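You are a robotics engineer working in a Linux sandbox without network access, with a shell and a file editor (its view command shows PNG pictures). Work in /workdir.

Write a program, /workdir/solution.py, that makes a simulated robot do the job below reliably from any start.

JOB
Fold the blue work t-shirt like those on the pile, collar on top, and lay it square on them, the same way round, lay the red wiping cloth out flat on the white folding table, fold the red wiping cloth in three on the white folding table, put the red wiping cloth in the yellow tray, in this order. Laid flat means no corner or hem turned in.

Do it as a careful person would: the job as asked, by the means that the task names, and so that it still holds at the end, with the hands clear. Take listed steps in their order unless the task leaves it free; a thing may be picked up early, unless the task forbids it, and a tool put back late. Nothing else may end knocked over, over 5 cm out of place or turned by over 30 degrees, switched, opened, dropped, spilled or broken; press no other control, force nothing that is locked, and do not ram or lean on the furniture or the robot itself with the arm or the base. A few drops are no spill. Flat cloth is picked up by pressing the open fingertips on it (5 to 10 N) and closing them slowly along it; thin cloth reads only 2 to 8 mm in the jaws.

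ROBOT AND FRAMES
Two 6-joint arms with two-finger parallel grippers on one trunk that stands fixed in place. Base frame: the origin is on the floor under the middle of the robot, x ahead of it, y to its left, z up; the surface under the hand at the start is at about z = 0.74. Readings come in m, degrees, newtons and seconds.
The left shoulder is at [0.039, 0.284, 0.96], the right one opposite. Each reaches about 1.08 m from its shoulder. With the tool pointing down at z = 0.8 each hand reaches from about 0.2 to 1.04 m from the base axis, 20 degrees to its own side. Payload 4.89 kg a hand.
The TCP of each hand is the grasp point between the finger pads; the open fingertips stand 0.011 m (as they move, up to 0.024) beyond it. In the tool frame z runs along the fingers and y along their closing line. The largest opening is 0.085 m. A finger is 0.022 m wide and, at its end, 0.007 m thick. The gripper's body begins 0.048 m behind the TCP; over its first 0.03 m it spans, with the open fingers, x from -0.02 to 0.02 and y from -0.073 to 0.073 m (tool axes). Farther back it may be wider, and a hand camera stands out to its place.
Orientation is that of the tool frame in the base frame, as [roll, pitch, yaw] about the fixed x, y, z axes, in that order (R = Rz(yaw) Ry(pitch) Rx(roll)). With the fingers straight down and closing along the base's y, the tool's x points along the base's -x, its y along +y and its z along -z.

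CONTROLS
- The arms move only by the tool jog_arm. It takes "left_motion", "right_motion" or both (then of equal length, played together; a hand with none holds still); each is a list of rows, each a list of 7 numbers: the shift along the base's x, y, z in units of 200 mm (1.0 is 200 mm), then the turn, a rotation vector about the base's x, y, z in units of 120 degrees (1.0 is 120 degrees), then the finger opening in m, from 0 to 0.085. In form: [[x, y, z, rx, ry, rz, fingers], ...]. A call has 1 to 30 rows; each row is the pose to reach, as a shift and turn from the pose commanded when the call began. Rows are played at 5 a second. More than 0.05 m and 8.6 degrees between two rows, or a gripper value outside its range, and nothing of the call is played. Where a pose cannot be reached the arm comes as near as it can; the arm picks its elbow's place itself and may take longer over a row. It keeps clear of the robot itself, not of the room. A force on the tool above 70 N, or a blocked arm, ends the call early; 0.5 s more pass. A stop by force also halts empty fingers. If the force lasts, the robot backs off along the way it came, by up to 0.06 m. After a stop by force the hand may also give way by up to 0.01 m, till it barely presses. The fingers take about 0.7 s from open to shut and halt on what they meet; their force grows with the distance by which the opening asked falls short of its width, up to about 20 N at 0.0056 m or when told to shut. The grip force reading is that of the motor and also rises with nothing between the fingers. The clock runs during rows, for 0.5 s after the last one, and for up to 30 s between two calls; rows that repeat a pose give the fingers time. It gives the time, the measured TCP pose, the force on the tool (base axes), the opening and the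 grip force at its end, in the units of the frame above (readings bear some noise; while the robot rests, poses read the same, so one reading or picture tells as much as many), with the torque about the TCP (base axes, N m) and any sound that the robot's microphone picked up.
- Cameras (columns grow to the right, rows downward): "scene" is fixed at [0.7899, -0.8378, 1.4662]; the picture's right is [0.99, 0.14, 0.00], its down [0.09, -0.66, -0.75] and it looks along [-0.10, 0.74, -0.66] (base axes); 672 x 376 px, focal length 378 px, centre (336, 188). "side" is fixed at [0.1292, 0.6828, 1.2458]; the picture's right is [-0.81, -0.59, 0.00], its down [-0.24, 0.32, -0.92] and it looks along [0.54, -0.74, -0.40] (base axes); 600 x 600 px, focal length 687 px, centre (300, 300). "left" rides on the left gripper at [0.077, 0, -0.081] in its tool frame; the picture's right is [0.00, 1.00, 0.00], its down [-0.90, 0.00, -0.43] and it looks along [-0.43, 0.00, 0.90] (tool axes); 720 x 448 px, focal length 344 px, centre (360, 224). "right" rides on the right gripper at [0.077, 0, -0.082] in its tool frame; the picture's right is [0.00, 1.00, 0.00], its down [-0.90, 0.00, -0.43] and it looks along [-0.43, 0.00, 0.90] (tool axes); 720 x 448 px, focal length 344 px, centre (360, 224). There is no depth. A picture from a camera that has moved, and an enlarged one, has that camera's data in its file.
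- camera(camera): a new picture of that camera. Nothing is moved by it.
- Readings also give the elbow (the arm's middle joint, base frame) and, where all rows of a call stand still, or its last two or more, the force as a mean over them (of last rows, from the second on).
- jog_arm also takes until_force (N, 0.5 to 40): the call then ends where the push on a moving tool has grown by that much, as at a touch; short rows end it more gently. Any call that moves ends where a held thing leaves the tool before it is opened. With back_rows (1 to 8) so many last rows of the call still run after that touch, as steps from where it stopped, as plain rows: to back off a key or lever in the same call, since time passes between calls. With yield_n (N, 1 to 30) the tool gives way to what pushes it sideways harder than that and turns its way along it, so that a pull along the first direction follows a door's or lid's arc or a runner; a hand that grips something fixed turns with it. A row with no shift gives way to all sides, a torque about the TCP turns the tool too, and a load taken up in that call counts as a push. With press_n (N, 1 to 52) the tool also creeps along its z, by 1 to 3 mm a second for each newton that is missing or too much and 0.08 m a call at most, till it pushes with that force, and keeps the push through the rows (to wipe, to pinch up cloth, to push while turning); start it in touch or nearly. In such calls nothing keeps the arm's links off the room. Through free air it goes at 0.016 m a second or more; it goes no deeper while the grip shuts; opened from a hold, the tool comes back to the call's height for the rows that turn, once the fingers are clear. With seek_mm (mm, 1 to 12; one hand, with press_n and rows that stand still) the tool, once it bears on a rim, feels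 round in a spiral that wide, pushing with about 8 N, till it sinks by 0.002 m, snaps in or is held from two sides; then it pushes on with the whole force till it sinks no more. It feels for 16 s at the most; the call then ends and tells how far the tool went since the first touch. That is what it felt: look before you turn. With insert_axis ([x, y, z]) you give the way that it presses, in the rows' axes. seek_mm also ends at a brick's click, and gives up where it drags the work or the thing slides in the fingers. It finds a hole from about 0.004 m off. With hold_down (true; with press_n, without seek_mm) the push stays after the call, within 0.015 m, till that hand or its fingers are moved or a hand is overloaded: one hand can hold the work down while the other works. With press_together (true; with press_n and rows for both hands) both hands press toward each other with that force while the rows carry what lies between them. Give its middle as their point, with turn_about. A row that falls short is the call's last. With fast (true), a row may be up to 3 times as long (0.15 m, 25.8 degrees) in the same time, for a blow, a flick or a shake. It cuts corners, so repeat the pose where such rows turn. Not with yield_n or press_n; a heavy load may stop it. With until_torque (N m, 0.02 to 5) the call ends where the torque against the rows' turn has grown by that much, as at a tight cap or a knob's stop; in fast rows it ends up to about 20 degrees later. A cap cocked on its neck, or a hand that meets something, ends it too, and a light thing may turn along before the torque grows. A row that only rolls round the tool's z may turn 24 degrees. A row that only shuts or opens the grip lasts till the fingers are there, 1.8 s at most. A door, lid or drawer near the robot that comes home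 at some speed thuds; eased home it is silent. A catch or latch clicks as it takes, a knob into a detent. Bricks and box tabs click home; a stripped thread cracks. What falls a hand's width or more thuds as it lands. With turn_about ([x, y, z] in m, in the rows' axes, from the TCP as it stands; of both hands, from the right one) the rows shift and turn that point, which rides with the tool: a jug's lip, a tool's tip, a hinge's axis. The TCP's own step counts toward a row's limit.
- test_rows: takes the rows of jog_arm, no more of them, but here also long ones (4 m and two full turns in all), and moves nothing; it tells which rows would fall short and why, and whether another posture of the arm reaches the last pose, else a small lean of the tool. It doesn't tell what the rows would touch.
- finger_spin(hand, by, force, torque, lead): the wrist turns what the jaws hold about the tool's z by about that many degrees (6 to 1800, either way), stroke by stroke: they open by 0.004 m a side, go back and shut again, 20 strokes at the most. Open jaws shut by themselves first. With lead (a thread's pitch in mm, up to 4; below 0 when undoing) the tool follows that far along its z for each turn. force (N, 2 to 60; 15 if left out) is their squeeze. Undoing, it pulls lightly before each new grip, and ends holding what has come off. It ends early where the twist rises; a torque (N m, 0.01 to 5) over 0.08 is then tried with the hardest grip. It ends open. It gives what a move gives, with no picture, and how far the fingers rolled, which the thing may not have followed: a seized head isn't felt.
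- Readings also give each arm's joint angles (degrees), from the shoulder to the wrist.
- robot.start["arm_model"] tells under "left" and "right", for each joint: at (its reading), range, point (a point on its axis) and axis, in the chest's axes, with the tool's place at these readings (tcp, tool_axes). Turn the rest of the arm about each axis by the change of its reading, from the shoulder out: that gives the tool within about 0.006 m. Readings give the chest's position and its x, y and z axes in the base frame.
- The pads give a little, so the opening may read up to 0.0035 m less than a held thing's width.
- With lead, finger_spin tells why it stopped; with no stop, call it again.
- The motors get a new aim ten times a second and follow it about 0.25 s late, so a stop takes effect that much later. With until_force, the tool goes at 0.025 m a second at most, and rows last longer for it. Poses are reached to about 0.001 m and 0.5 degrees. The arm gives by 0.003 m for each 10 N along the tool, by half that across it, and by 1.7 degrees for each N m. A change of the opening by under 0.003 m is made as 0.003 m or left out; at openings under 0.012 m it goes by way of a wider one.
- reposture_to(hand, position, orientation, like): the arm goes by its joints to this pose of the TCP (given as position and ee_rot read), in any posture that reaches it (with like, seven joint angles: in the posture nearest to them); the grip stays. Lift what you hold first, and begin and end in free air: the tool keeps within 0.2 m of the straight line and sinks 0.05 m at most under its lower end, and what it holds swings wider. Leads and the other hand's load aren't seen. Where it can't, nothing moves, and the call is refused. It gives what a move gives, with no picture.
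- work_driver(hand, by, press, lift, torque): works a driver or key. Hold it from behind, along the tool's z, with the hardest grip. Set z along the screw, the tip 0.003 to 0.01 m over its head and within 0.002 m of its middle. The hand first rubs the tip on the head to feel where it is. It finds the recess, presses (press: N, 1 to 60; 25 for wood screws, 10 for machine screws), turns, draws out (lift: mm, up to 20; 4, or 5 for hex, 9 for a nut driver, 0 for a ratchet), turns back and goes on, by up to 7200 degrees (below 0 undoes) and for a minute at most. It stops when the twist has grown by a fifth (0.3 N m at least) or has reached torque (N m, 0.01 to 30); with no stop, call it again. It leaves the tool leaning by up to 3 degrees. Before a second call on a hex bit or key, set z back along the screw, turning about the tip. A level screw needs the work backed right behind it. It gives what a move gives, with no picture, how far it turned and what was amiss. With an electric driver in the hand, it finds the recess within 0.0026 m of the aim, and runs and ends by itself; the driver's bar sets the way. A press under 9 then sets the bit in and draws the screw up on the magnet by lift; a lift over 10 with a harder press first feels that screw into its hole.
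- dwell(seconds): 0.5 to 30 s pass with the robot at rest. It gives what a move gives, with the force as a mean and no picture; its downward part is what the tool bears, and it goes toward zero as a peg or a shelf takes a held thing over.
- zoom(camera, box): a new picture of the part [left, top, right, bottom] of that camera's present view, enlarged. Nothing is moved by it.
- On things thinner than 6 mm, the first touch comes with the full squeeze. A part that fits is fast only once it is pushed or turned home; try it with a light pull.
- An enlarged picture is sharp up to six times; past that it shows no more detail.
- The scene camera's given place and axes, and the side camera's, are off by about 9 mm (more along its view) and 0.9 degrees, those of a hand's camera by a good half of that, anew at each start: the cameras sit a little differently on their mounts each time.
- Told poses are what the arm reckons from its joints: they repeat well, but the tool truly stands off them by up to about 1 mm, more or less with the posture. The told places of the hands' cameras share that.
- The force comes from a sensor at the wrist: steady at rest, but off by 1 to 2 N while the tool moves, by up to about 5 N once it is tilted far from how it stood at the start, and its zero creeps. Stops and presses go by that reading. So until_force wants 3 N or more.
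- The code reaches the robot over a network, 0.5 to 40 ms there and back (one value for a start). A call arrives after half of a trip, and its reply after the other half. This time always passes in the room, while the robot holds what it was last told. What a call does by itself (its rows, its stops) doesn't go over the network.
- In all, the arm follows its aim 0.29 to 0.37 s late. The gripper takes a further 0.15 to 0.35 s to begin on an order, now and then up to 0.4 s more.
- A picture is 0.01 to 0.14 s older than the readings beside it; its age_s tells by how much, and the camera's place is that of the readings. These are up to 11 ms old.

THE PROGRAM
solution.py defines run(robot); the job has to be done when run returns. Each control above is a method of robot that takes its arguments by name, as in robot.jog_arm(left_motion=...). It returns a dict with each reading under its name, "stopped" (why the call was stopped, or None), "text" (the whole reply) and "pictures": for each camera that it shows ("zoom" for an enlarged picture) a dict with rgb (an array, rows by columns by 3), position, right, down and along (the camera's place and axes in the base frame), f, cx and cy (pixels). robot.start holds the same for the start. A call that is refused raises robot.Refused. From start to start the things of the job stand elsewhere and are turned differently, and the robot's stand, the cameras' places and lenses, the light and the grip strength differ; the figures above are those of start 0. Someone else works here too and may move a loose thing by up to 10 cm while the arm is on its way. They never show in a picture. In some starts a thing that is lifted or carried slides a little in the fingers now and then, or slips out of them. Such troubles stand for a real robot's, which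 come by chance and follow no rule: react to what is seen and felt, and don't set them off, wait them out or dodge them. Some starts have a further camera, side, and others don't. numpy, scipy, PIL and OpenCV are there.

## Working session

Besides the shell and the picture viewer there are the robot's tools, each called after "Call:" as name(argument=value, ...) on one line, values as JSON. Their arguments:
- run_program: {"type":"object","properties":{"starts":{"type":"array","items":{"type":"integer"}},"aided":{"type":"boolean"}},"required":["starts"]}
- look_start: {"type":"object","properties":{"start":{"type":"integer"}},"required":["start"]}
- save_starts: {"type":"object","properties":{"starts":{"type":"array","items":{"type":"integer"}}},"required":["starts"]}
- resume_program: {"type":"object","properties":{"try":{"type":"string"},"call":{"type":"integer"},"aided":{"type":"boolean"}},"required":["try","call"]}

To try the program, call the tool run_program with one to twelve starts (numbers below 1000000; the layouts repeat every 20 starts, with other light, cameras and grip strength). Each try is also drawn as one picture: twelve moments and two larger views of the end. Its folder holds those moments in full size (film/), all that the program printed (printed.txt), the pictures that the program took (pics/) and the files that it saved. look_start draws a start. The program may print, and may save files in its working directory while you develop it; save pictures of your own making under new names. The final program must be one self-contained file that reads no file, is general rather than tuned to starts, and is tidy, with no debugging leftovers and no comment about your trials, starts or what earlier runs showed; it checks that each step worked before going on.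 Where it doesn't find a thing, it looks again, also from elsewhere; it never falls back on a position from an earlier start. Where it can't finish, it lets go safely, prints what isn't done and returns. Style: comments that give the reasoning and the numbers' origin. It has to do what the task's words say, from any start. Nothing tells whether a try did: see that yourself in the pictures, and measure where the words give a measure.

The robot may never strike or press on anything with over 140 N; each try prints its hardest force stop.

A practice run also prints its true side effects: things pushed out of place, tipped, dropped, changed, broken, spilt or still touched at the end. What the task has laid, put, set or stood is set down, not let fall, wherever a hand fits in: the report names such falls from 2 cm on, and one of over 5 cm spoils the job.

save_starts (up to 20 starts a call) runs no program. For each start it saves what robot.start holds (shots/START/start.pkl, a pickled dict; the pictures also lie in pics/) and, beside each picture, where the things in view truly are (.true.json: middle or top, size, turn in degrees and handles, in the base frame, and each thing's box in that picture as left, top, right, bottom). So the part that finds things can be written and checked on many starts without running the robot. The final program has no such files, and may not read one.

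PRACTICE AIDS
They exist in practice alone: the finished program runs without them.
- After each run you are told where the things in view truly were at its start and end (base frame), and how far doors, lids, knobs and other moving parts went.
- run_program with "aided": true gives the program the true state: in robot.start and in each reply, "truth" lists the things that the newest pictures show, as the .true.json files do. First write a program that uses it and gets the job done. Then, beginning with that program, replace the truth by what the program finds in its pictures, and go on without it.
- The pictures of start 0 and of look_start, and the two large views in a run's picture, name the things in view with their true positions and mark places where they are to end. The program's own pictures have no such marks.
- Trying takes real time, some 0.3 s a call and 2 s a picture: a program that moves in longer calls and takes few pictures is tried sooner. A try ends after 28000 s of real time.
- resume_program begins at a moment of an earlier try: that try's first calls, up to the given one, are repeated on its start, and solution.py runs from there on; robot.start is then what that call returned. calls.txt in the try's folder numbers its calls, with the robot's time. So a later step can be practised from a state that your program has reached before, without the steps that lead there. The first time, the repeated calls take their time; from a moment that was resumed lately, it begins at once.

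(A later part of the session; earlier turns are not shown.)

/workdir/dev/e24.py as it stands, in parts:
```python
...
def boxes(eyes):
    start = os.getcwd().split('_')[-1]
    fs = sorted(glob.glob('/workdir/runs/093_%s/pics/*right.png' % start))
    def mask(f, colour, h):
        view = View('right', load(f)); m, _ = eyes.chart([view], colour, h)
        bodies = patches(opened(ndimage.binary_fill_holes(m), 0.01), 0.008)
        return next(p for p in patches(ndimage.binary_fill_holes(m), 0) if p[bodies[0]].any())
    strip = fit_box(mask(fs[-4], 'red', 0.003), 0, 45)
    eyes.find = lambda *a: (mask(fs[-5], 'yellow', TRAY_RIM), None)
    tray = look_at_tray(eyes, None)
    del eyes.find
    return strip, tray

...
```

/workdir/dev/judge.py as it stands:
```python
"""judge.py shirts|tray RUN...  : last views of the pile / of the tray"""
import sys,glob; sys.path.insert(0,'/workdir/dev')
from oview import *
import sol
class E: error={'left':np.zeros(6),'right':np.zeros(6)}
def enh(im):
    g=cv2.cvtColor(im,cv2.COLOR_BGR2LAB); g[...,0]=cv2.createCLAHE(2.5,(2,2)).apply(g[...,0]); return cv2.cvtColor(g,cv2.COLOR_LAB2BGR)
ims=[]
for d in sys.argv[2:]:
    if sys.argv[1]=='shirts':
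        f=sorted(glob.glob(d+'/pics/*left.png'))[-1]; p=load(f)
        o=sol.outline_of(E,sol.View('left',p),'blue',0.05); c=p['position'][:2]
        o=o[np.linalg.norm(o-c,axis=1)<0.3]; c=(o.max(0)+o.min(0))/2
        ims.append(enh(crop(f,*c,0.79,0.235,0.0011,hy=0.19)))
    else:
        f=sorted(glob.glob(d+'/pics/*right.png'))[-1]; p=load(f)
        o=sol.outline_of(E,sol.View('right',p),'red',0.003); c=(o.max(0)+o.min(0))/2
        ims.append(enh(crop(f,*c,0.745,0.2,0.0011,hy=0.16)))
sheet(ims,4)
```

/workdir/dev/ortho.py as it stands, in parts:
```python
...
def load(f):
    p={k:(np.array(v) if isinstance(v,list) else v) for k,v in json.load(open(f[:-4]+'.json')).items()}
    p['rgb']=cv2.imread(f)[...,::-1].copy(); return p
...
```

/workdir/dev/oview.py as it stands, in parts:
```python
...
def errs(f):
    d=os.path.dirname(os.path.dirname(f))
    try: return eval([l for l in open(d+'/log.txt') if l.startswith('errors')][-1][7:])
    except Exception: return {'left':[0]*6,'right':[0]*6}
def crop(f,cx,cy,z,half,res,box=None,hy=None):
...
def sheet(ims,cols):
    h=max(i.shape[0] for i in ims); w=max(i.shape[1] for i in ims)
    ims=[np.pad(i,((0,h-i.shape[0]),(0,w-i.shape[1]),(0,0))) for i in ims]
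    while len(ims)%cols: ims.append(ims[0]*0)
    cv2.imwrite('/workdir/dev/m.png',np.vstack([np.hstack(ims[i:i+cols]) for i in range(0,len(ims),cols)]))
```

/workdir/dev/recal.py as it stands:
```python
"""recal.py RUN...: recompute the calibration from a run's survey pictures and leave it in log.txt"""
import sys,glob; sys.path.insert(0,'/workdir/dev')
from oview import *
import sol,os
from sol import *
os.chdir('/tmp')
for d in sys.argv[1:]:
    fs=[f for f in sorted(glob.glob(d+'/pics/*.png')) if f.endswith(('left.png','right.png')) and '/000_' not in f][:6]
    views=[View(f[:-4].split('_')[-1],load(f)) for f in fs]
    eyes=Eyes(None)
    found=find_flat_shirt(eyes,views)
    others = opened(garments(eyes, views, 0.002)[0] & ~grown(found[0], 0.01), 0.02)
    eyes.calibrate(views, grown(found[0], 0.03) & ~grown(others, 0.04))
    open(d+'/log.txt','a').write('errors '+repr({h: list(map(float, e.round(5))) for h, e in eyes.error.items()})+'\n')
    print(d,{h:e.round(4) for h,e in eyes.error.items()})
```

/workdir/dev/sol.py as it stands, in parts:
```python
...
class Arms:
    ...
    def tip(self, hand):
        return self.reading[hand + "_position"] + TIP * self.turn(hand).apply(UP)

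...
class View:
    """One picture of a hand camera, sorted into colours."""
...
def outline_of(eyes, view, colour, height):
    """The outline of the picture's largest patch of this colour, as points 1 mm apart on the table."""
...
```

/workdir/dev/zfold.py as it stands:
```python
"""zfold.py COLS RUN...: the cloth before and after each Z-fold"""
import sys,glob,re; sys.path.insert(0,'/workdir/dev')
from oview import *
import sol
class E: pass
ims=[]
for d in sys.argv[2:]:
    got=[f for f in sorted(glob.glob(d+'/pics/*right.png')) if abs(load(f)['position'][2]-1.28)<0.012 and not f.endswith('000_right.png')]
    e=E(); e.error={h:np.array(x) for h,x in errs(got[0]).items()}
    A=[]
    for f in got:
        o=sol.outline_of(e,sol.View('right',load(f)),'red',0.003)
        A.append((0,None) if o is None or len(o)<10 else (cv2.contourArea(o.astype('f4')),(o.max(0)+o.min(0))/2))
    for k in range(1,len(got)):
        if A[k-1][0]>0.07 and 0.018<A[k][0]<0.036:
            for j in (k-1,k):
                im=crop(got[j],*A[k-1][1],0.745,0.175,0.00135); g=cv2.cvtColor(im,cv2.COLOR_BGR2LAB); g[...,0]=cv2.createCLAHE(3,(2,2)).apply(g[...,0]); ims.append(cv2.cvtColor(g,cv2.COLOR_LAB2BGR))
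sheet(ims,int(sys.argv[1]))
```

Call:
run_program(starts=[412,413,414,415,416,417,418,419,427,429,430,422], aided=false)

```text
start 412: the program ran to its end; ended at 352 s after 146 calls; force stops 0; side effects: none; picture: runs/107_start412/film.png
truly, at the start (base frame, m): blue work t-shirt middle [0.718, 0.21, 0.742], its own corners (two of the hem, then the upper outer ends) [[0.351, 0.459, 0.742], [0.351, -0.039, 0.742], [0.901, -0.152, 0.741], [0.9, 0.572, 0.741]], the middle of its top edge [1.031, 0.21, 0.742], 100% lying open; red wiping cloth middle [0.582, -0.16, 0.757], its own corners [[0.522, -0.105, 0.741], [0.476, -0.195, 0.741], [0.714, -0.207, 0.773], [0.578, -0.049, 0.741]], 33% lying open; white folding table top [0.705, 0.213, 0.74], turned 90.0 degrees; wiper tray top [0.855, -0.295, 0.744], turned -90.0 degrees; yellow tray middle [0.855, -0.295, 0.755], turned -90.0 degrees; green lead middle [0.571, -0.56, 0.743]; green plug middle [0.461, -0.528, 0.747], turned 90.0 degrees
truly, at the end (base frame, m): blue work t-shirt middle [0.526, 0.655, 0.791], its own corners (two of the hem, then the upper outer ends) [[0.682, 0.745, 0.787], [0.675, 0.609, 0.788], [0.614, 0.665, 0.784], [0.601, 0.613, 0.792]], the middle of its top edge [0.704, 0.653, 0.781], 29% lying open; red wiping cloth middle [0.854, -0.277, 0.749], its own corners [[0.978, -0.228, 0.752], [0.718, -0.242, 0.753], [0.731, -0.35, 0.745], [0.987, -0.321, 0.745]], 36% lying open; white folding table top [0.705, 0.213, 0.74], turned 90.0 degrees; wiper tray top [0.853, -0.297, 0.744], turned -90.0 degrees; folded blue t-shirt middle [0.545, 0.646, 0.769], turned -90.0 degrees; folded blue t-shirt middle [0.551, 0.651, 0.75], turned -93.0 degrees

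start 413: the program ran to its end; ended at 804 s after 365 calls; force stops 0; side effects: none; picture: runs/107_start413/film.png
truly, at the start (base frame, m): blue work t-shirt middle [0.568, 0.11, 0.742], its own corners (two of the hem, then the upper outer ends) [[0.201, 0.359, 0.742], [0.201, -0.139, 0.742], [0.75, -0.252, 0.741], [0.75, 0.472, 0.741]], the middle of its top edge [0.882, 0.11, 0.742], 100% lying open; red wiping cloth middle [0.433, -0.26, 0.756], its own corners [[0.372, -0.206, 0.741], [0.326, -0.296, 0.741], [0.564, -0.299, 0.741], [0.429, -0.152, 0.741]], 34% lying open; white folding table top [0.555, 0.112, 0.74], turned 90.0 degrees; wiper tray top [0.774, -0.466, 0.744], turned -177.0 degrees; yellow tray middle [0.774, -0.466, 0.755], turned -177.0 degrees
truly, at the end (base frame, m): blue work t-shirt middle [0.356, 0.546, 0.792], its own corners (two of the hem, then the upper outer ends) [[0.512, 0.656, 0.792], [0.512, 0.499, 0.787], [0.425, 0.542, 0.787], [0.441, 0.531, 0.796]], the middle of its top edge [0.534, 0.54, 0.781], 29% lying open; red wiping cloth middle [0.779, -0.464, 0.748], its own corners [[0.818, -0.332, 0.752], [0.83, -0.589, 0.754], [0.756, -0.6, 0.745], [0.747, -0.335, 0.745]], 33% lying open; white folding table top [0.555, 0.112, 0.74], turned 90.0 degrees; wiper tray top [0.777, -0.466, 0.744], turned -177.0 degrees; folded blue t-shirt middle [0.377, 0.541, 0.769], turned -88.0 degrees; folded blue t-shirt middle [0.382, 0.543, 0.75], turned -91.0 degrees; yellow tray middle [0.777, -0.466, 0.755], turned -177.0 degrees

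start 414: the program ran to its end; ended at 320 s after 138 calls; force stops 0; side effects: none; picture: runs/107_start414/film.png
truly, at the start (base frame, m): blue work t-shirt middle [0.718, 0.16, 0.742], its own corners (two of the hem, then the upper outer ends) [[0.351, 0.409, 0.742], [0.351, -0.089, 0.742], [0.9, -0.202, 0.741], [0.9, 0.522, 0.741]], the middle of its top edge [1.032, 0.16, 0.742], 100% lying open; red wiping cloth middle [0.583, -0.21, 0.756], its own corners [[0.522, -0.156, 0.741], [0.476, -0.246, 0.741], [0.714, -0.249, 0.741], [0.579, -0.102, 0.741]], 34% lying open; white folding table top [0.705, 0.162, 0.74], turned 90.0 degrees; wiper tray top [0.883, -0.418, 0.744], turned 87.0 degrees; green plug middle [0.461, -0.578, 0.747], turned 90.0 degrees; green lead middle [0.571, -0.61, 0.743]
truly, at the end (base frame, m): blue work t-shirt middle [0.536, 0.604, 0.793], its own corners (two of the hem, then the upper outer ends) [[0.685, 0.664, 0.784], [0.679, 0.546, 0.782], [0.604, 0.602, 0.795], [0.616, 0.585, 0.792]], the middle of its top edge [0.713, 0.601, 0.781], 28% lying open; red wiping cloth middle [0.875, -0.413, 0.748], its own corners [[0.739, -0.464, 0.746], [1.001, -0.475, 0.746], [1.006, -0.372, 0.752], [0.747, -0.365, 0.756]], 38% lying open; white folding table top [0.705, 0.162, 0.74], turned 90.0 degrees; wiper tray top [0.875, -0.421, 0.744], turned 87.0 degrees; folded blue t-shirt middle [0.559, 0.597, 0.769], turned -89.0 degrees; folded blue t-shirt middle [0.565, 0.604, 0.75], turned -93.0 degrees

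start 415: the program ran to its end; ended at 481 s after 213 calls; force stops 0; side effects: none; picture: runs/107_start415/film.png
truly, at the start (base frame, m): blue work t-shirt middle [0.668, 0.21, 0.742], its own corners (two of the hem, then the upper outer ends) [[0.301, 0.459, 0.742], [0.301, -0.039, 0.742], [0.851, -0.152, 0.741], [0.85, 0.572, 0.741]], the middle of its top edge [0.981, 0.21, 0.742], 100% lying open; red wiping cloth middle [0.533, -0.159, 0.756], its own corners [[0.472, -0.106, 0.741], [0.426, -0.196, 0.741], [0.664, -0.199, 0.741], [0.529, -0.052, 0.741]], 34% lying open; white folding table top [0.655, 0.213, 0.74], turned 90.0 degrees; wiper tray top [0.847, -0.373, 0.744], turned 18.0 degrees; yellow tray middle [0.847, -0.373, 0.755], turned 18.0 degrees; green lead middle [0.521, -0.56, 0.743]
truly, at the end (base frame, m): blue work t-shirt middle [0.503, 0.659, 0.794], its own corners (two of the hem, then the upper outer ends) [[0.634, 0.792, 0.786], [0.662, 0.6, 0.788], [0.59, 0.633, 0.795], [0.588, 0.635, 0.807]], the middle of its top edge [0.679, 0.659, 0.781], 28% lying open; red wiping cloth middle [0.846, -0.372, 0.749], its own corners [[0.748, -0.266, 0.747], [0.829, -0.485, 0.745], [0.926, -0.461, 0.771], [0.851, -0.233, 0.749]], 38% lying open; white folding table top [0.655, 0.213, 0.74], turned 90.0 degrees; wiper tray top [0.845, -0.374, 0.744], turned 19.0 degrees; folded blue t-shirt middle [0.523, 0.653, 0.769], turned -89.0 degrees; folded blue t-shirt middle [0.528, 0.657, 0.75], turned -91.0 degrees

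start 416: the program ran to its end; ended at 336 s after 140 calls; force stops 0; side effects: none; picture: runs/107_start416/film.png
truly, at the start (base frame, m): blue work t-shirt middle [0.618, 0.06, 0.742], its own corners (two of the hem, then the upper outer ends) [[0.251, 0.309, 0.742], [0.251, -0.189, 0.742], [0.8, -0.302, 0.741], [0.8, 0.422, 0.741]], the middle of its top edge [0.932, 0.06, 0.742], 100% lying open; red wiping cloth middle [0.482, -0.31, 0.757], its own corners [[0.422, -0.255, 0.741], [0.376, -0.346, 0.741], [0.614, -0.357, 0.773], [0.478, -0.2, 0.741]], 33% lying open; white folding table top [0.605, 0.062, 0.74], turned 90.0 degrees; wiper tray top [0.755, -0.445, 0.744], turned -90.0 degrees; yellow tray middle [0.755, -0.445, 0.755], turned -90.0 degrees; green lead middle [0.471, -0.71, 0.743]; green plug middle [0.361, -0.678, 0.747], turned 90.0 degrees
truly, at the end (base frame, m): blue work t-shirt middle [0.404, 0.48, 0.791], its own corners (two of the hem, then the upper outer ends) [[0.542, 0.555, 0.803], [0.556, 0.405, 0.786], [0.478, 0.487, 0.784], [0.483, 0.456, 0.794]], the middle of its top edge [0.582, 0.482, 0.781], 29% lying open; red wiping cloth middle [0.76, -0.442, 0.748], its own corners [[0.63, -0.51, 0.745], [0.888, -0.505, 0.745], [0.89, -0.388, 0.747], [0.641, -0.381, 0.745]], 42% lying open; white folding table top [0.605, 0.062, 0.74], turned 90.0 degrees; wiper tray top [0.756, -0.448, 0.744], turned -90.0 degrees; folded blue t-shirt middle [0.426, 0.481, 0.769], turned -89.0 degrees; folded blue t-shirt middle [0.431, 0.484, 0.75], turned -91.0 degrees; yellow tray middle [0.756, -0.448, 0.755], turned -90.0 degrees

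start 417: the program ran to its end; ended at 1311 s after 597 calls; force stops 0; side effects: none; picture: runs/107_start417/film.png
truly, at the start (base frame, m): blue work t-shirt middle [0.668, 0.16, 0.742], its own corners (two of the hem, then the upper outer ends) [[0.301, 0.409, 0.742], [0.301, -0.089, 0.742], [0.85, -0.202, 0.741], [0.85, 0.522, 0.741]], the middle of its top edge [0.982, 0.16, 0.742], 100% lying open; red wiping cloth middle [0.532, -0.21, 0.757], its own corners [[0.472, -0.155, 0.741], [0.426, -0.246, 0.741], [0.664, -0.257, 0.773], [0.528, -0.1, 0.741]], 33% lying open; white folding table top [0.655, 0.162, 0.74], turned 90.0 degrees; wiper tray top [0.805, -0.345, 0.744], turned -90.0 degrees; yellow tray middle [0.805, -0.345, 0.755], turned -90.0 degrees
truly, at the end (base frame, m): blue work t-shirt middle [0.463, 0.585, 0.791], its own corners (two of the hem, then the upper outer ends) [[0.595, 0.667, 0.803], [0.612, 0.54, 0.787], [0.535, 0.574, 0.784], [0.562, 0.577, 0.794]], the middle of its top edge [0.641, 0.594, 0.781], 28% lying open; red wiping cloth middle [0.8, -0.337, 0.749], its own corners [[0.931, -0.297, 0.757], [0.674, -0.29, 0.75], [0.675, -0.4, 0.747], [0.9, -0.363, 0.745]], 36% lying open; white folding table top [0.655, 0.162, 0.74], turned 90.0 degrees; wiper tray top [0.805, -0.347, 0.744], turned -90.0 degrees; folded blue t-shirt middle [0.483, 0.578, 0.769], turned -86.0 degrees; folded blue t-shirt middle [0.489, 0.582, 0.75], turned -89.0 degrees

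start 418: the program ran to its end; ended at 341 s after 152 calls; force stops 0; side effects: none; picture: runs/107_start418/film.png
truly, at the start (base frame, m): blue work t-shirt middle [0.618, 0.16, 0.742], its own corners (two of the hem, then the upper outer ends) [[0.251, 0.409, 0.742], [0.251, -0.089, 0.742], [0.8, -0.202, 0.741], [0.8, 0.522, 0.741]], the middle of its top edge [0.932, 0.16, 0.742], 100% lying open; red wiping cloth middle [0.482, -0.21, 0.757], its own corners [[0.422, -0.155, 0.741], [0.376, -0.246, 0.741], [0.614, -0.257, 0.773], [0.478, -0.1, 0.741]], 33% lying open; white folding table top [0.605, 0.162, 0.74], turned 90.0 degrees; wiper tray top [0.755, -0.345, 0.744], turned -90.0 degrees; yellow tray middle [0.755, -0.345, 0.755], turned -90.0 degrees
truly, at the end (base frame, m): blue work t-shirt middle [0.431, 0.609, 0.792], its own corners (two of the hem, then the upper outer ends) [[0.582, 0.704, 0.784], [0.569, 0.575, 0.787], [0.491, 0.597, 0.784], [0.53, 0.622, 0.794]], the middle of its top edge [0.609, 0.611, 0.781], 28% lying open; red wiping cloth middle [0.754, -0.339, 0.748], its own corners [[0.884, -0.296, 0.746], [0.627, -0.292, 0.756], [0.621, -0.402, 0.748], [0.879, -0.367, 0.745]], 36% lying open; white folding table top [0.605, 0.162, 0.74], turned 90.0 degrees; wiper tray top [0.754, -0.345, 0.744], turned -90.0 degrees; folded blue t-shirt middle [0.451, 0.601, 0.769], turned -88.0 degrees; folded blue t-shirt middle [0.456, 0.605, 0.75], turned -91.0 degrees; yellow tray middle [0.754, -0.345, 0.755], turned -90.0 degrees

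start 419: the program ran to its end; ended at 330 s after 141 calls; force stops 0; side effects: none; picture: runs/107_start419/film.png
truly, at the start (base frame, m): blue work t-shirt middle [0.568, 0.11, 0.742], its own corners (two of the hem, then the upper outer ends) [[0.201, 0.359, 0.742], [0.201, -0.139, 0.742], [0.751, -0.252, 0.741], [0.75, 0.472, 0.741]], the middle of its top edge [0.881, 0.11, 0.742], 100% lying open; red wiping cloth middle [0.432, -0.26, 0.757], its own corners [[0.372, -0.205, 0.741], [0.326, -0.296, 0.741], [0.564, -0.307, 0.773], [0.428, -0.15, 0.741]], 33% lying open; white folding table top [0.555, 0.113, 0.74], turned 90.0 degrees; wiper tray top [0.705, -0.395, 0.744], turned -90.0 degrees; yellow tray middle [0.705, -0.395, 0.755], turned -90.0 degrees; green lead middle [0.421, -0.66, 0.743]; green plug middle [0.311, -0.628, 0.747], turned 90.0 degrees
truly, at the end (base frame, m): blue work t-shirt middle [0.349, 0.555, 0.792], its own corners (two of the hem, then the upper outer ends) [[0.497, 0.628, 0.784], [0.5, 0.532, 0.79], [0.434, 0.553, 0.785], [0.424, 0.521, 0.804]], the middle of its top edge [0.526, 0.561, 0.781], 28% lying open; red wiping cloth middle [0.708, -0.39, 0.747], its own corners [[0.84, -0.346, 0.746], [0.58, -0.336, 0.748], [0.573, -0.451, 0.745], [0.836, -0.452, 0.745]], 40% lying open; white folding table top [0.555, 0.113, 0.74], turned 90.0 degrees; wiper tray top [0.705, -0.395, 0.744], turned -90.0 degrees; folded blue t-shirt middle [0.371, 0.552, 0.769], turned -88.0 degrees; folded blue t-shirt middle [0.375, 0.555, 0.75], turned -90.0 degrees; yellow tray middle [0.705, -0.395, 0.755], turned -90.0 degrees

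start 427: the program ran to its end; ended at 350 s after 146 calls; force stops 0; side effects: none; picture: runs/107_start427/film.png
truly, at the start (base frame, m): blue work t-shirt middle [0.618, 0.21, 0.742], its own corners (two of the hem, then the upper outer ends) [[0.251, 0.459, 0.742], [0.251, -0.039, 0.742], [0.8, -0.152, 0.741], [0.8, 0.572, 0.741]], the middle of its top edge [0.932, 0.21, 0.742], 100% lying open; red wiping cloth middle [0.482, -0.16, 0.757], its own corners [[0.422, -0.105, 0.741], [0.376, -0.196, 0.741], [0.614, -0.207, 0.773], [0.478, -0.05, 0.741]], 33% lying open; white folding table top [0.605, 0.212, 0.74], turned 90.0 degrees; wiper tray top [0.755, -0.295, 0.744], turned -90.0 degrees; yellow tray middle [0.755, -0.295, 0.755], turned -90.0 degrees; green lead middle [0.471, -0.56, 0.743]; green plug middle [0.361, -0.528, 0.747], turned 90.0 degrees
truly, at the end (base frame, m): blue work t-shirt middle [0.407, 0.644, 0.791], its own corners (two of the hem, then the upper outer ends) [[0.549, 0.734, 0.789], [0.566, 0.605, 0.787], [0.485, 0.624, 0.785], [0.493, 0.657, 0.8]], the middle of its top edge [0.586, 0.645, 0.781], 29% lying open; red wiping cloth middle [0.754, -0.289, 0.747], its own corners [[0.885, -0.244, 0.745], [0.625, -0.24, 0.75], [0.616, -0.343, 0.745], [0.883, -0.354, 0.745]], 40% lying open; white folding table top [0.605, 0.212, 0.74], turned 90.0 degrees; wiper tray top [0.756, -0.295, 0.744], turned -90.0 degrees; folded blue t-shirt middle [0.43, 0.643, 0.769], turned -84.0 degrees; folded blue t-shirt middle [0.435, 0.649, 0.75], turned -87.0 degrees; yellow tray middle [0.756, -0.295, 0.755], turned -90.0 degrees

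start 429: the program ran to its end; ended at 363 s after 160 calls; force stops 0; side effects: none; picture: runs/107_start429/film.png
truly, at the start (base frame, m): blue work t-shirt middle [0.568, 0.11, 0.742], its own corners (two of the hem, then the upper outer ends) [[0.201, 0.359, 0.742], [0.201, -0.139, 0.742], [0.751, -0.252, 0.741], [0.75, 0.472, 0.741]], the middle of its top edge [0.881, 0.11, 0.742], 100% lying open; red wiping cloth middle [0.433, -0.259, 0.756], its own corners [[0.372, -0.206, 0.741], [0.326, -0.296, 0.741], [0.564, -0.299, 0.741], [0.429, -0.152, 0.741]], 34% lying open; white folding table top [0.555, 0.113, 0.74], turned 90.0 degrees; wiper tray top [0.762, -0.474, 0.744], turned 5.0 degrees; yellow tray middle [0.762, -0.474, 0.755], turned 5.0 degrees; green lead middle [0.421, -0.66, 0.743]
truly, at the end (base frame, m): blue work t-shirt middle [0.367, 0.526, 0.792], its own corners (two of the hem, then the upper outer ends) [[0.521, 0.604, 0.785], [0.507, 0.489, 0.787], [0.444, 0.544, 0.784], [0.45, 0.481, 0.804]], the middle of its top edge [0.545, 0.518, 0.781], 28% lying open; red wiping cloth middle [0.765, -0.477, 0.748], its own corners [[0.683, -0.358, 0.745], [0.726, -0.616, 0.747], [0.827, -0.6, 0.748], [0.803, -0.376, 0.774]], 40% lying open; white folding table top [0.555, 0.113, 0.74], turned 90.0 degrees; wiper tray top [0.763, -0.475, 0.744], turned 6.0 degrees; folded blue t-shirt middle [0.387, 0.527, 0.769], turned -88.0 degrees; folded blue t-shirt middle [0.393, 0.532, 0.75], turned -91.0 degrees; yellow tray middle [0.763, -0.475, 0.755], turned 6.0 degrees

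start 430: the program ran to its end; ended at 312 s after 136 calls; force stops 0; side effects: none; picture: runs/107_start430/film.png
truly, at the start (base frame, m): blue work t-shirt middle [0.668, 0.16, 0.742], its own corners (two of the hem, then the upper outer ends) [[0.301, 0.409, 0.742], [0.301, -0.089, 0.742], [0.851, -0.202, 0.741], [0.85, 0.522, 0.741]], the middle of its top edge [0.981, 0.16, 0.742], 100% lying open; red wiping cloth middle [0.532, -0.21, 0.757], its own corners [[0.472, -0.155, 0.741], [0.426, -0.246, 0.741], [0.664, -0.257, 0.773], [0.528, -0.1, 0.741]], 33% lying open; white folding table top [0.655, 0.163, 0.74], turned 90.0 degrees; wiper tray top [0.805, -0.345, 0.744], turned -90.0 degrees; yellow tray middle [0.805, -0.345, 0.755], turned -90.0 degrees; green lead middle [0.521, -0.61, 0.743]; green plug middle [0.411, -0.578, 0.747], turned 90.0 degrees; green plug middle [0.411, -0.642, 0.747], turned 90.0 degrees; folded blue t-shirt middle [0.49, 0.573, 0.769], turned -86.0 degrees
truly, at the end (base frame, m): blue work t-shirt middle [0.45, 0.576, 0.793], its own corners (two of the hem, then the upper outer ends) [[0.597, 0.642, 0.791], [0.563, 0.54, 0.806], [0.517, 0.573, 0.79], [0.54, 0.585, 0.802]], the middle of its top edge [0.628, 0.587, 0.781], 28% lying open; red wiping cloth middle [0.805, -0.344, 0.747], its own corners [[0.938, -0.299, 0.75], [0.676, -0.291, 0.747], [0.672, -0.406, 0.745], [0.933, -0.405, 0.745]], 38% lying open; white folding table top [0.655, 0.163, 0.74], turned 90.0 degrees; wiper tray top [0.804, -0.346, 0.744], turned -90.0 degrees; folded blue t-shirt middle [0.474, 0.57, 0.769], turned -85.0 degrees; folded blue t-shirt middle [0.479, 0.575, 0.75], turned -87.0 degrees

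start 422: the program ran to its end; ended at 719 s after 302 calls; force stops 0; side effects: none; picture: runs/107_start422/film.png
truly, at the start (base frame, m): blue work t-shirt middle [0.618, 0.16, 0.742], its own corners (two of the hem, then the upper outer ends) [[0.251, 0.409, 0.742], [0.251, -0.089, 0.742], [0.8, -0.202, 0.741], [0.8, 0.522, 0.741]], the middle of its top edge [0.932, 0.16, 0.742], 100% lying open; red wiping cloth middle [0.482, -0.21, 0.757], its own corners [[0.422, -0.155, 0.741], [0.376, -0.246, 0.741], [0.614, -0.257, 0.773], [0.478, -0.1, 0.741]], 33% lying open; white folding table top [0.605, 0.162, 0.74], turned 90.0 degrees; wiper tray top [0.755, -0.345, 0.744], turned -90.0 degrees; yellow tray middle [0.755, -0.345, 0.755], turned -90.0 degrees
truly, at the end (base frame, m): blue work t-shirt middle [0.407, 0.556, 0.792], its own corners (two of the hem, then the upper outer ends) [[0.536, 0.626, 0.792], [0.559, 0.519, 0.789], [0.483, 0.55, 0.784], [0.491, 0.58, 0.793]], the middle of its top edge [0.587, 0.554, 0.781], 29% lying open; red wiping cloth middle [0.755, -0.341, 0.748], its own corners [[0.624, -0.293, 0.752], [0.883, -0.29, 0.747], [0.885, -0.399, 0.751], [0.628, -0.398, 0.745]], 37% lying open; white folding table top [0.605, 0.162, 0.74], turned 90.0 degrees; wiper tray top [0.756, -0.348, 0.744], turned -90.0 degrees; folded blue t-shirt middle [0.433, 0.55, 0.769], turned -87.0 degrees; folded blue t-shirt middle [0.438, 0.555, 0.75], turned -89.0 degrees; yellow tray middle [0.756, -0.348, 0.755], turned -90.0 degrees
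```

```bash
cd /workdir/runs; for d in 107_*; do echo "$d: $(cat $d/printed.txt | head -5)"; done; cd ../dev; ls -d /workdir/runs/107_* | xargs -P 2 -n 6 python3 recal.py >/dev/null; python3 judge.py shirts ../runs/107_*; cp m.png m1.png; python3 judge.py tray ../runs/107_*; cp m.png m2.png; python3 zfold.py 6 ../runs/107_*; cp m.png m3.png
```

```text
107_start412: 
107_start413: 
107_start414: 
107_start415: 
107_start416: 
107_start417: 
107_start418: 
107_start419: 
107_start422: 
107_start427: 
107_start429: 
107_start430: 
```

View /workdir/dev/m1.png

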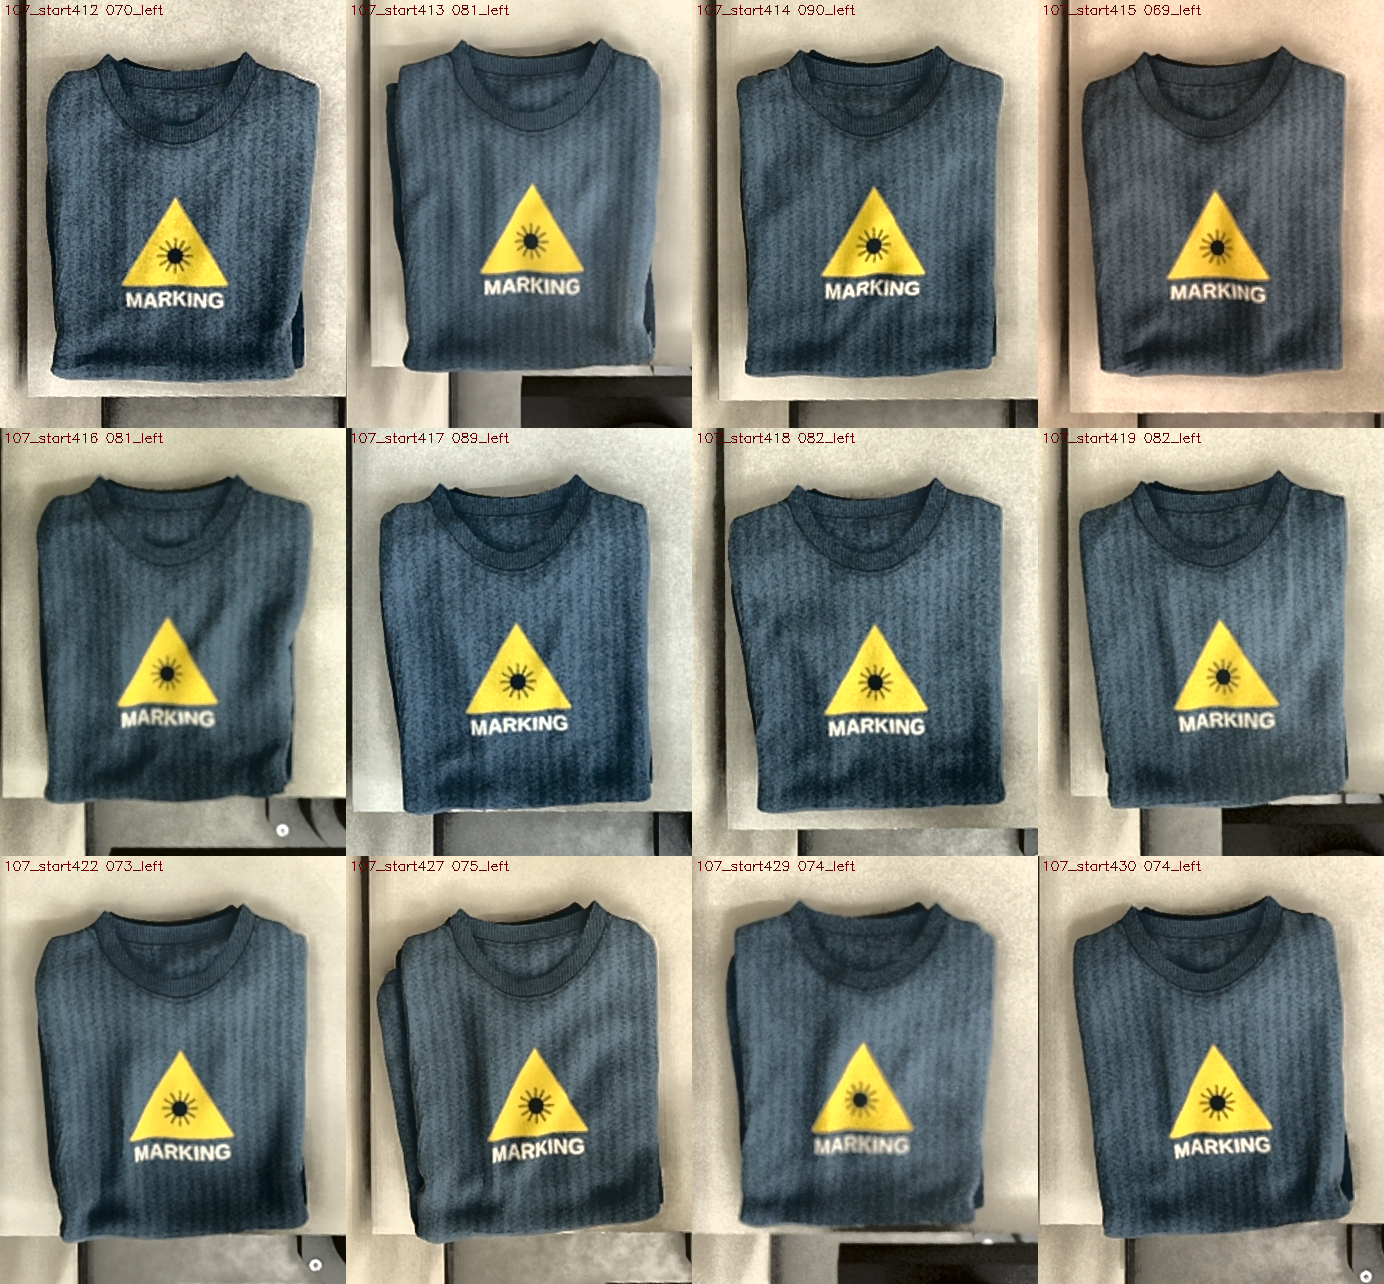

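View /workdir/dev/m2.png

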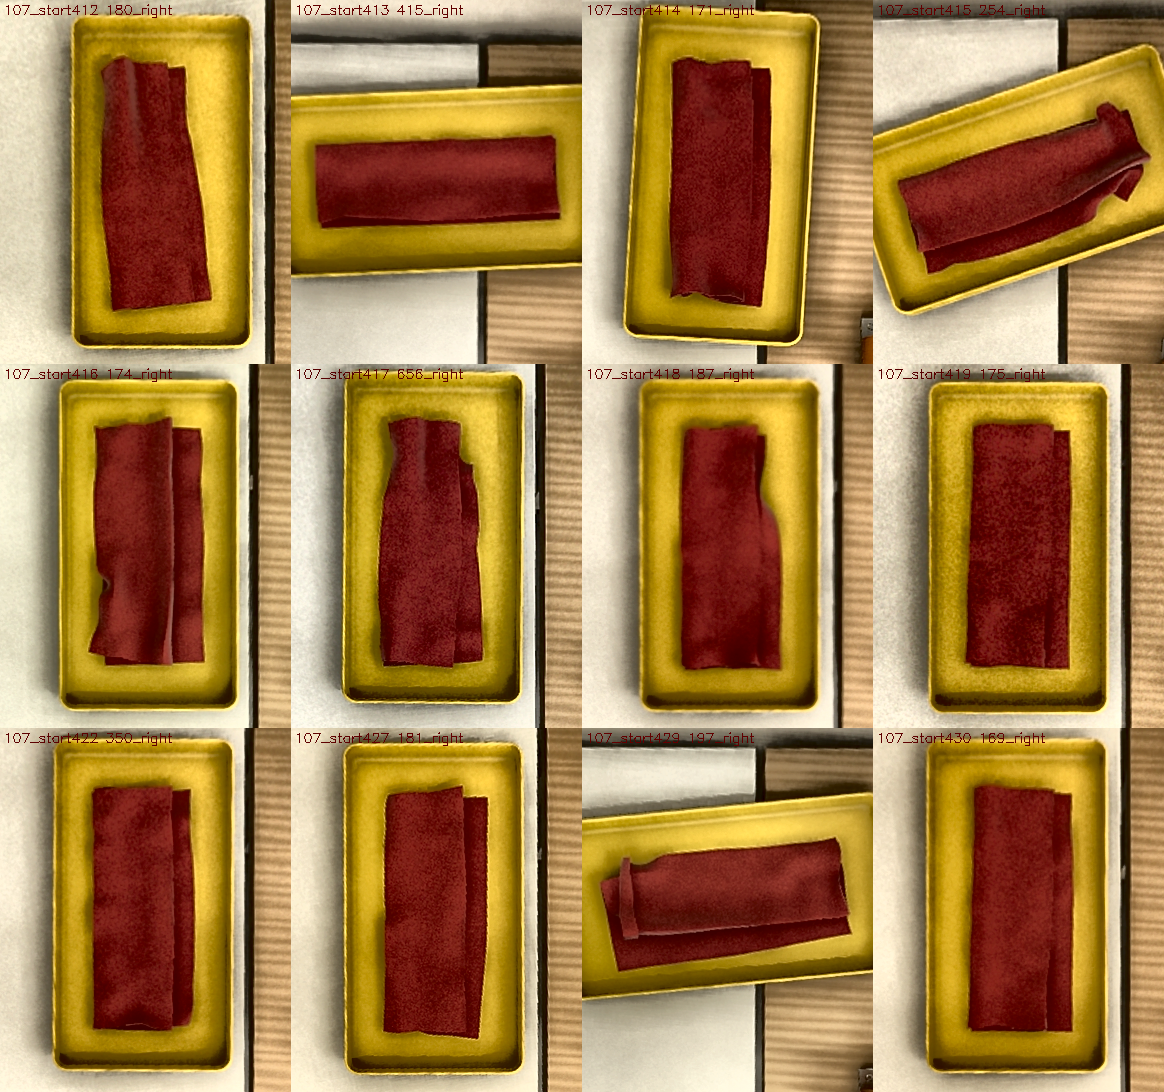

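View /workdir/dev/m3.png

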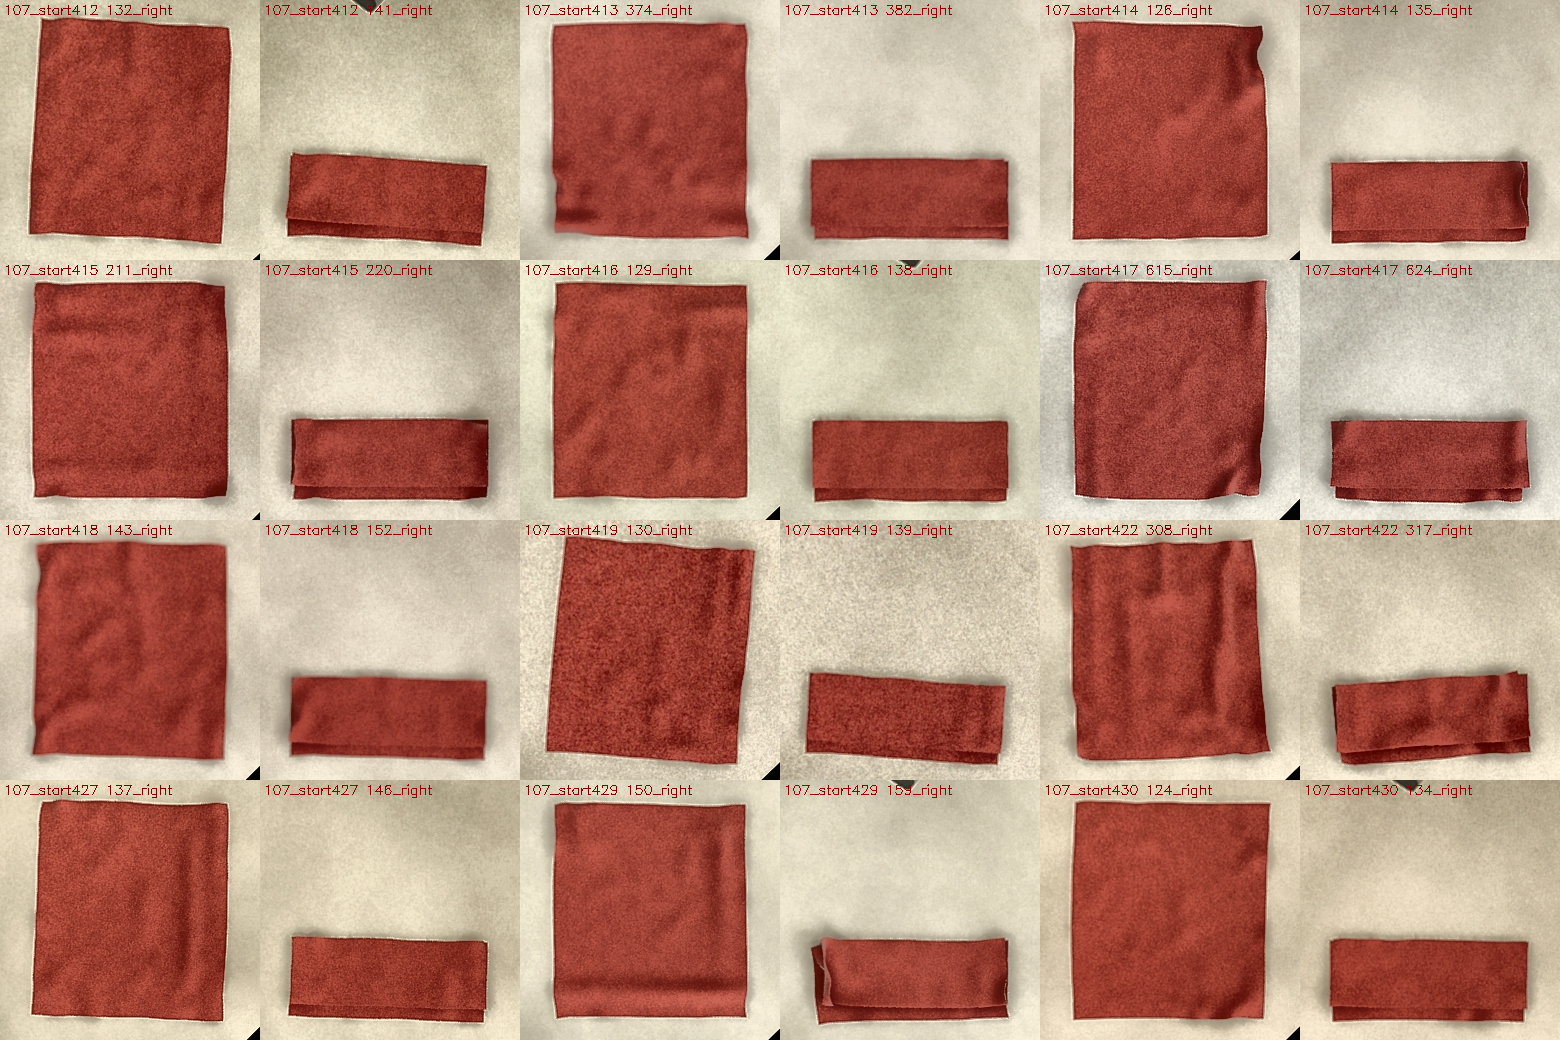

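```bash
cd /workdir/dev; cp final_candidate3.py ../solution.py; python3 - <<'E'
import sys,glob
from oview import *
import sol
class E: pass
def enh(im):
    g=cv2.cvtColor(im,cv2.COLOR_BGR2LAB); g[...,0]=cv2.createCLAHE(3,(2,2)).apply(g[...,0]); return cv2.cvtColor(g,cv2.COLOR_LAB2BGR)
d='../runs/107_start427'
fs=sorted(glob.glob(d+'/pics/*left.png')); print(fs[4:])
ims=[]
for f in fs[5:]:
    p=load(f); ims.append(enh(crop(f,*p['position'][:2],0.78,0.36,0.0019,hy=0.3)))
sheet(ims,5); import shutil; shutil.copy('m.png','m1.png')
d='../runs/107_start417'
fs=[f for f in sorted(glob.glob(d+'/pics/*right.png')) if abs(load(f)['position'][2]-1.28)<0.012][3:]
e=E(); e.error={h:np.array(x) for h,x in errs(fs[0]).items()}
ims=[]
for f in fs[:-8]:
    try: o=sol.outline_of(e,sol.View('right',load(f)),'red',0.003)
    except ValueError: continue
    im=crop(f,*(o.max(0)+o.min(0))/2,0.745,0.19,0.0025); im[:18]=255; cv2.putText(im,f[-13:-10],(3,14),0,0.45,(0,0,160),1); ims.append(im)
sheet(ims,10)
E
```

```text
['../runs/107_start427/pics/014_left.png', '../runs/107_start427/pics/025_left.png', '../runs/107_start427/pics/037_left.png', '../runs/107_start427/pics/040_left.png', '../runs/107_start427/pics/050_left.png', '../runs/107_start427/pics/064_left.png', '../runs/107_start427/pics/065_left.png', '../runs/107_start427/pics/075_left.png']
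```

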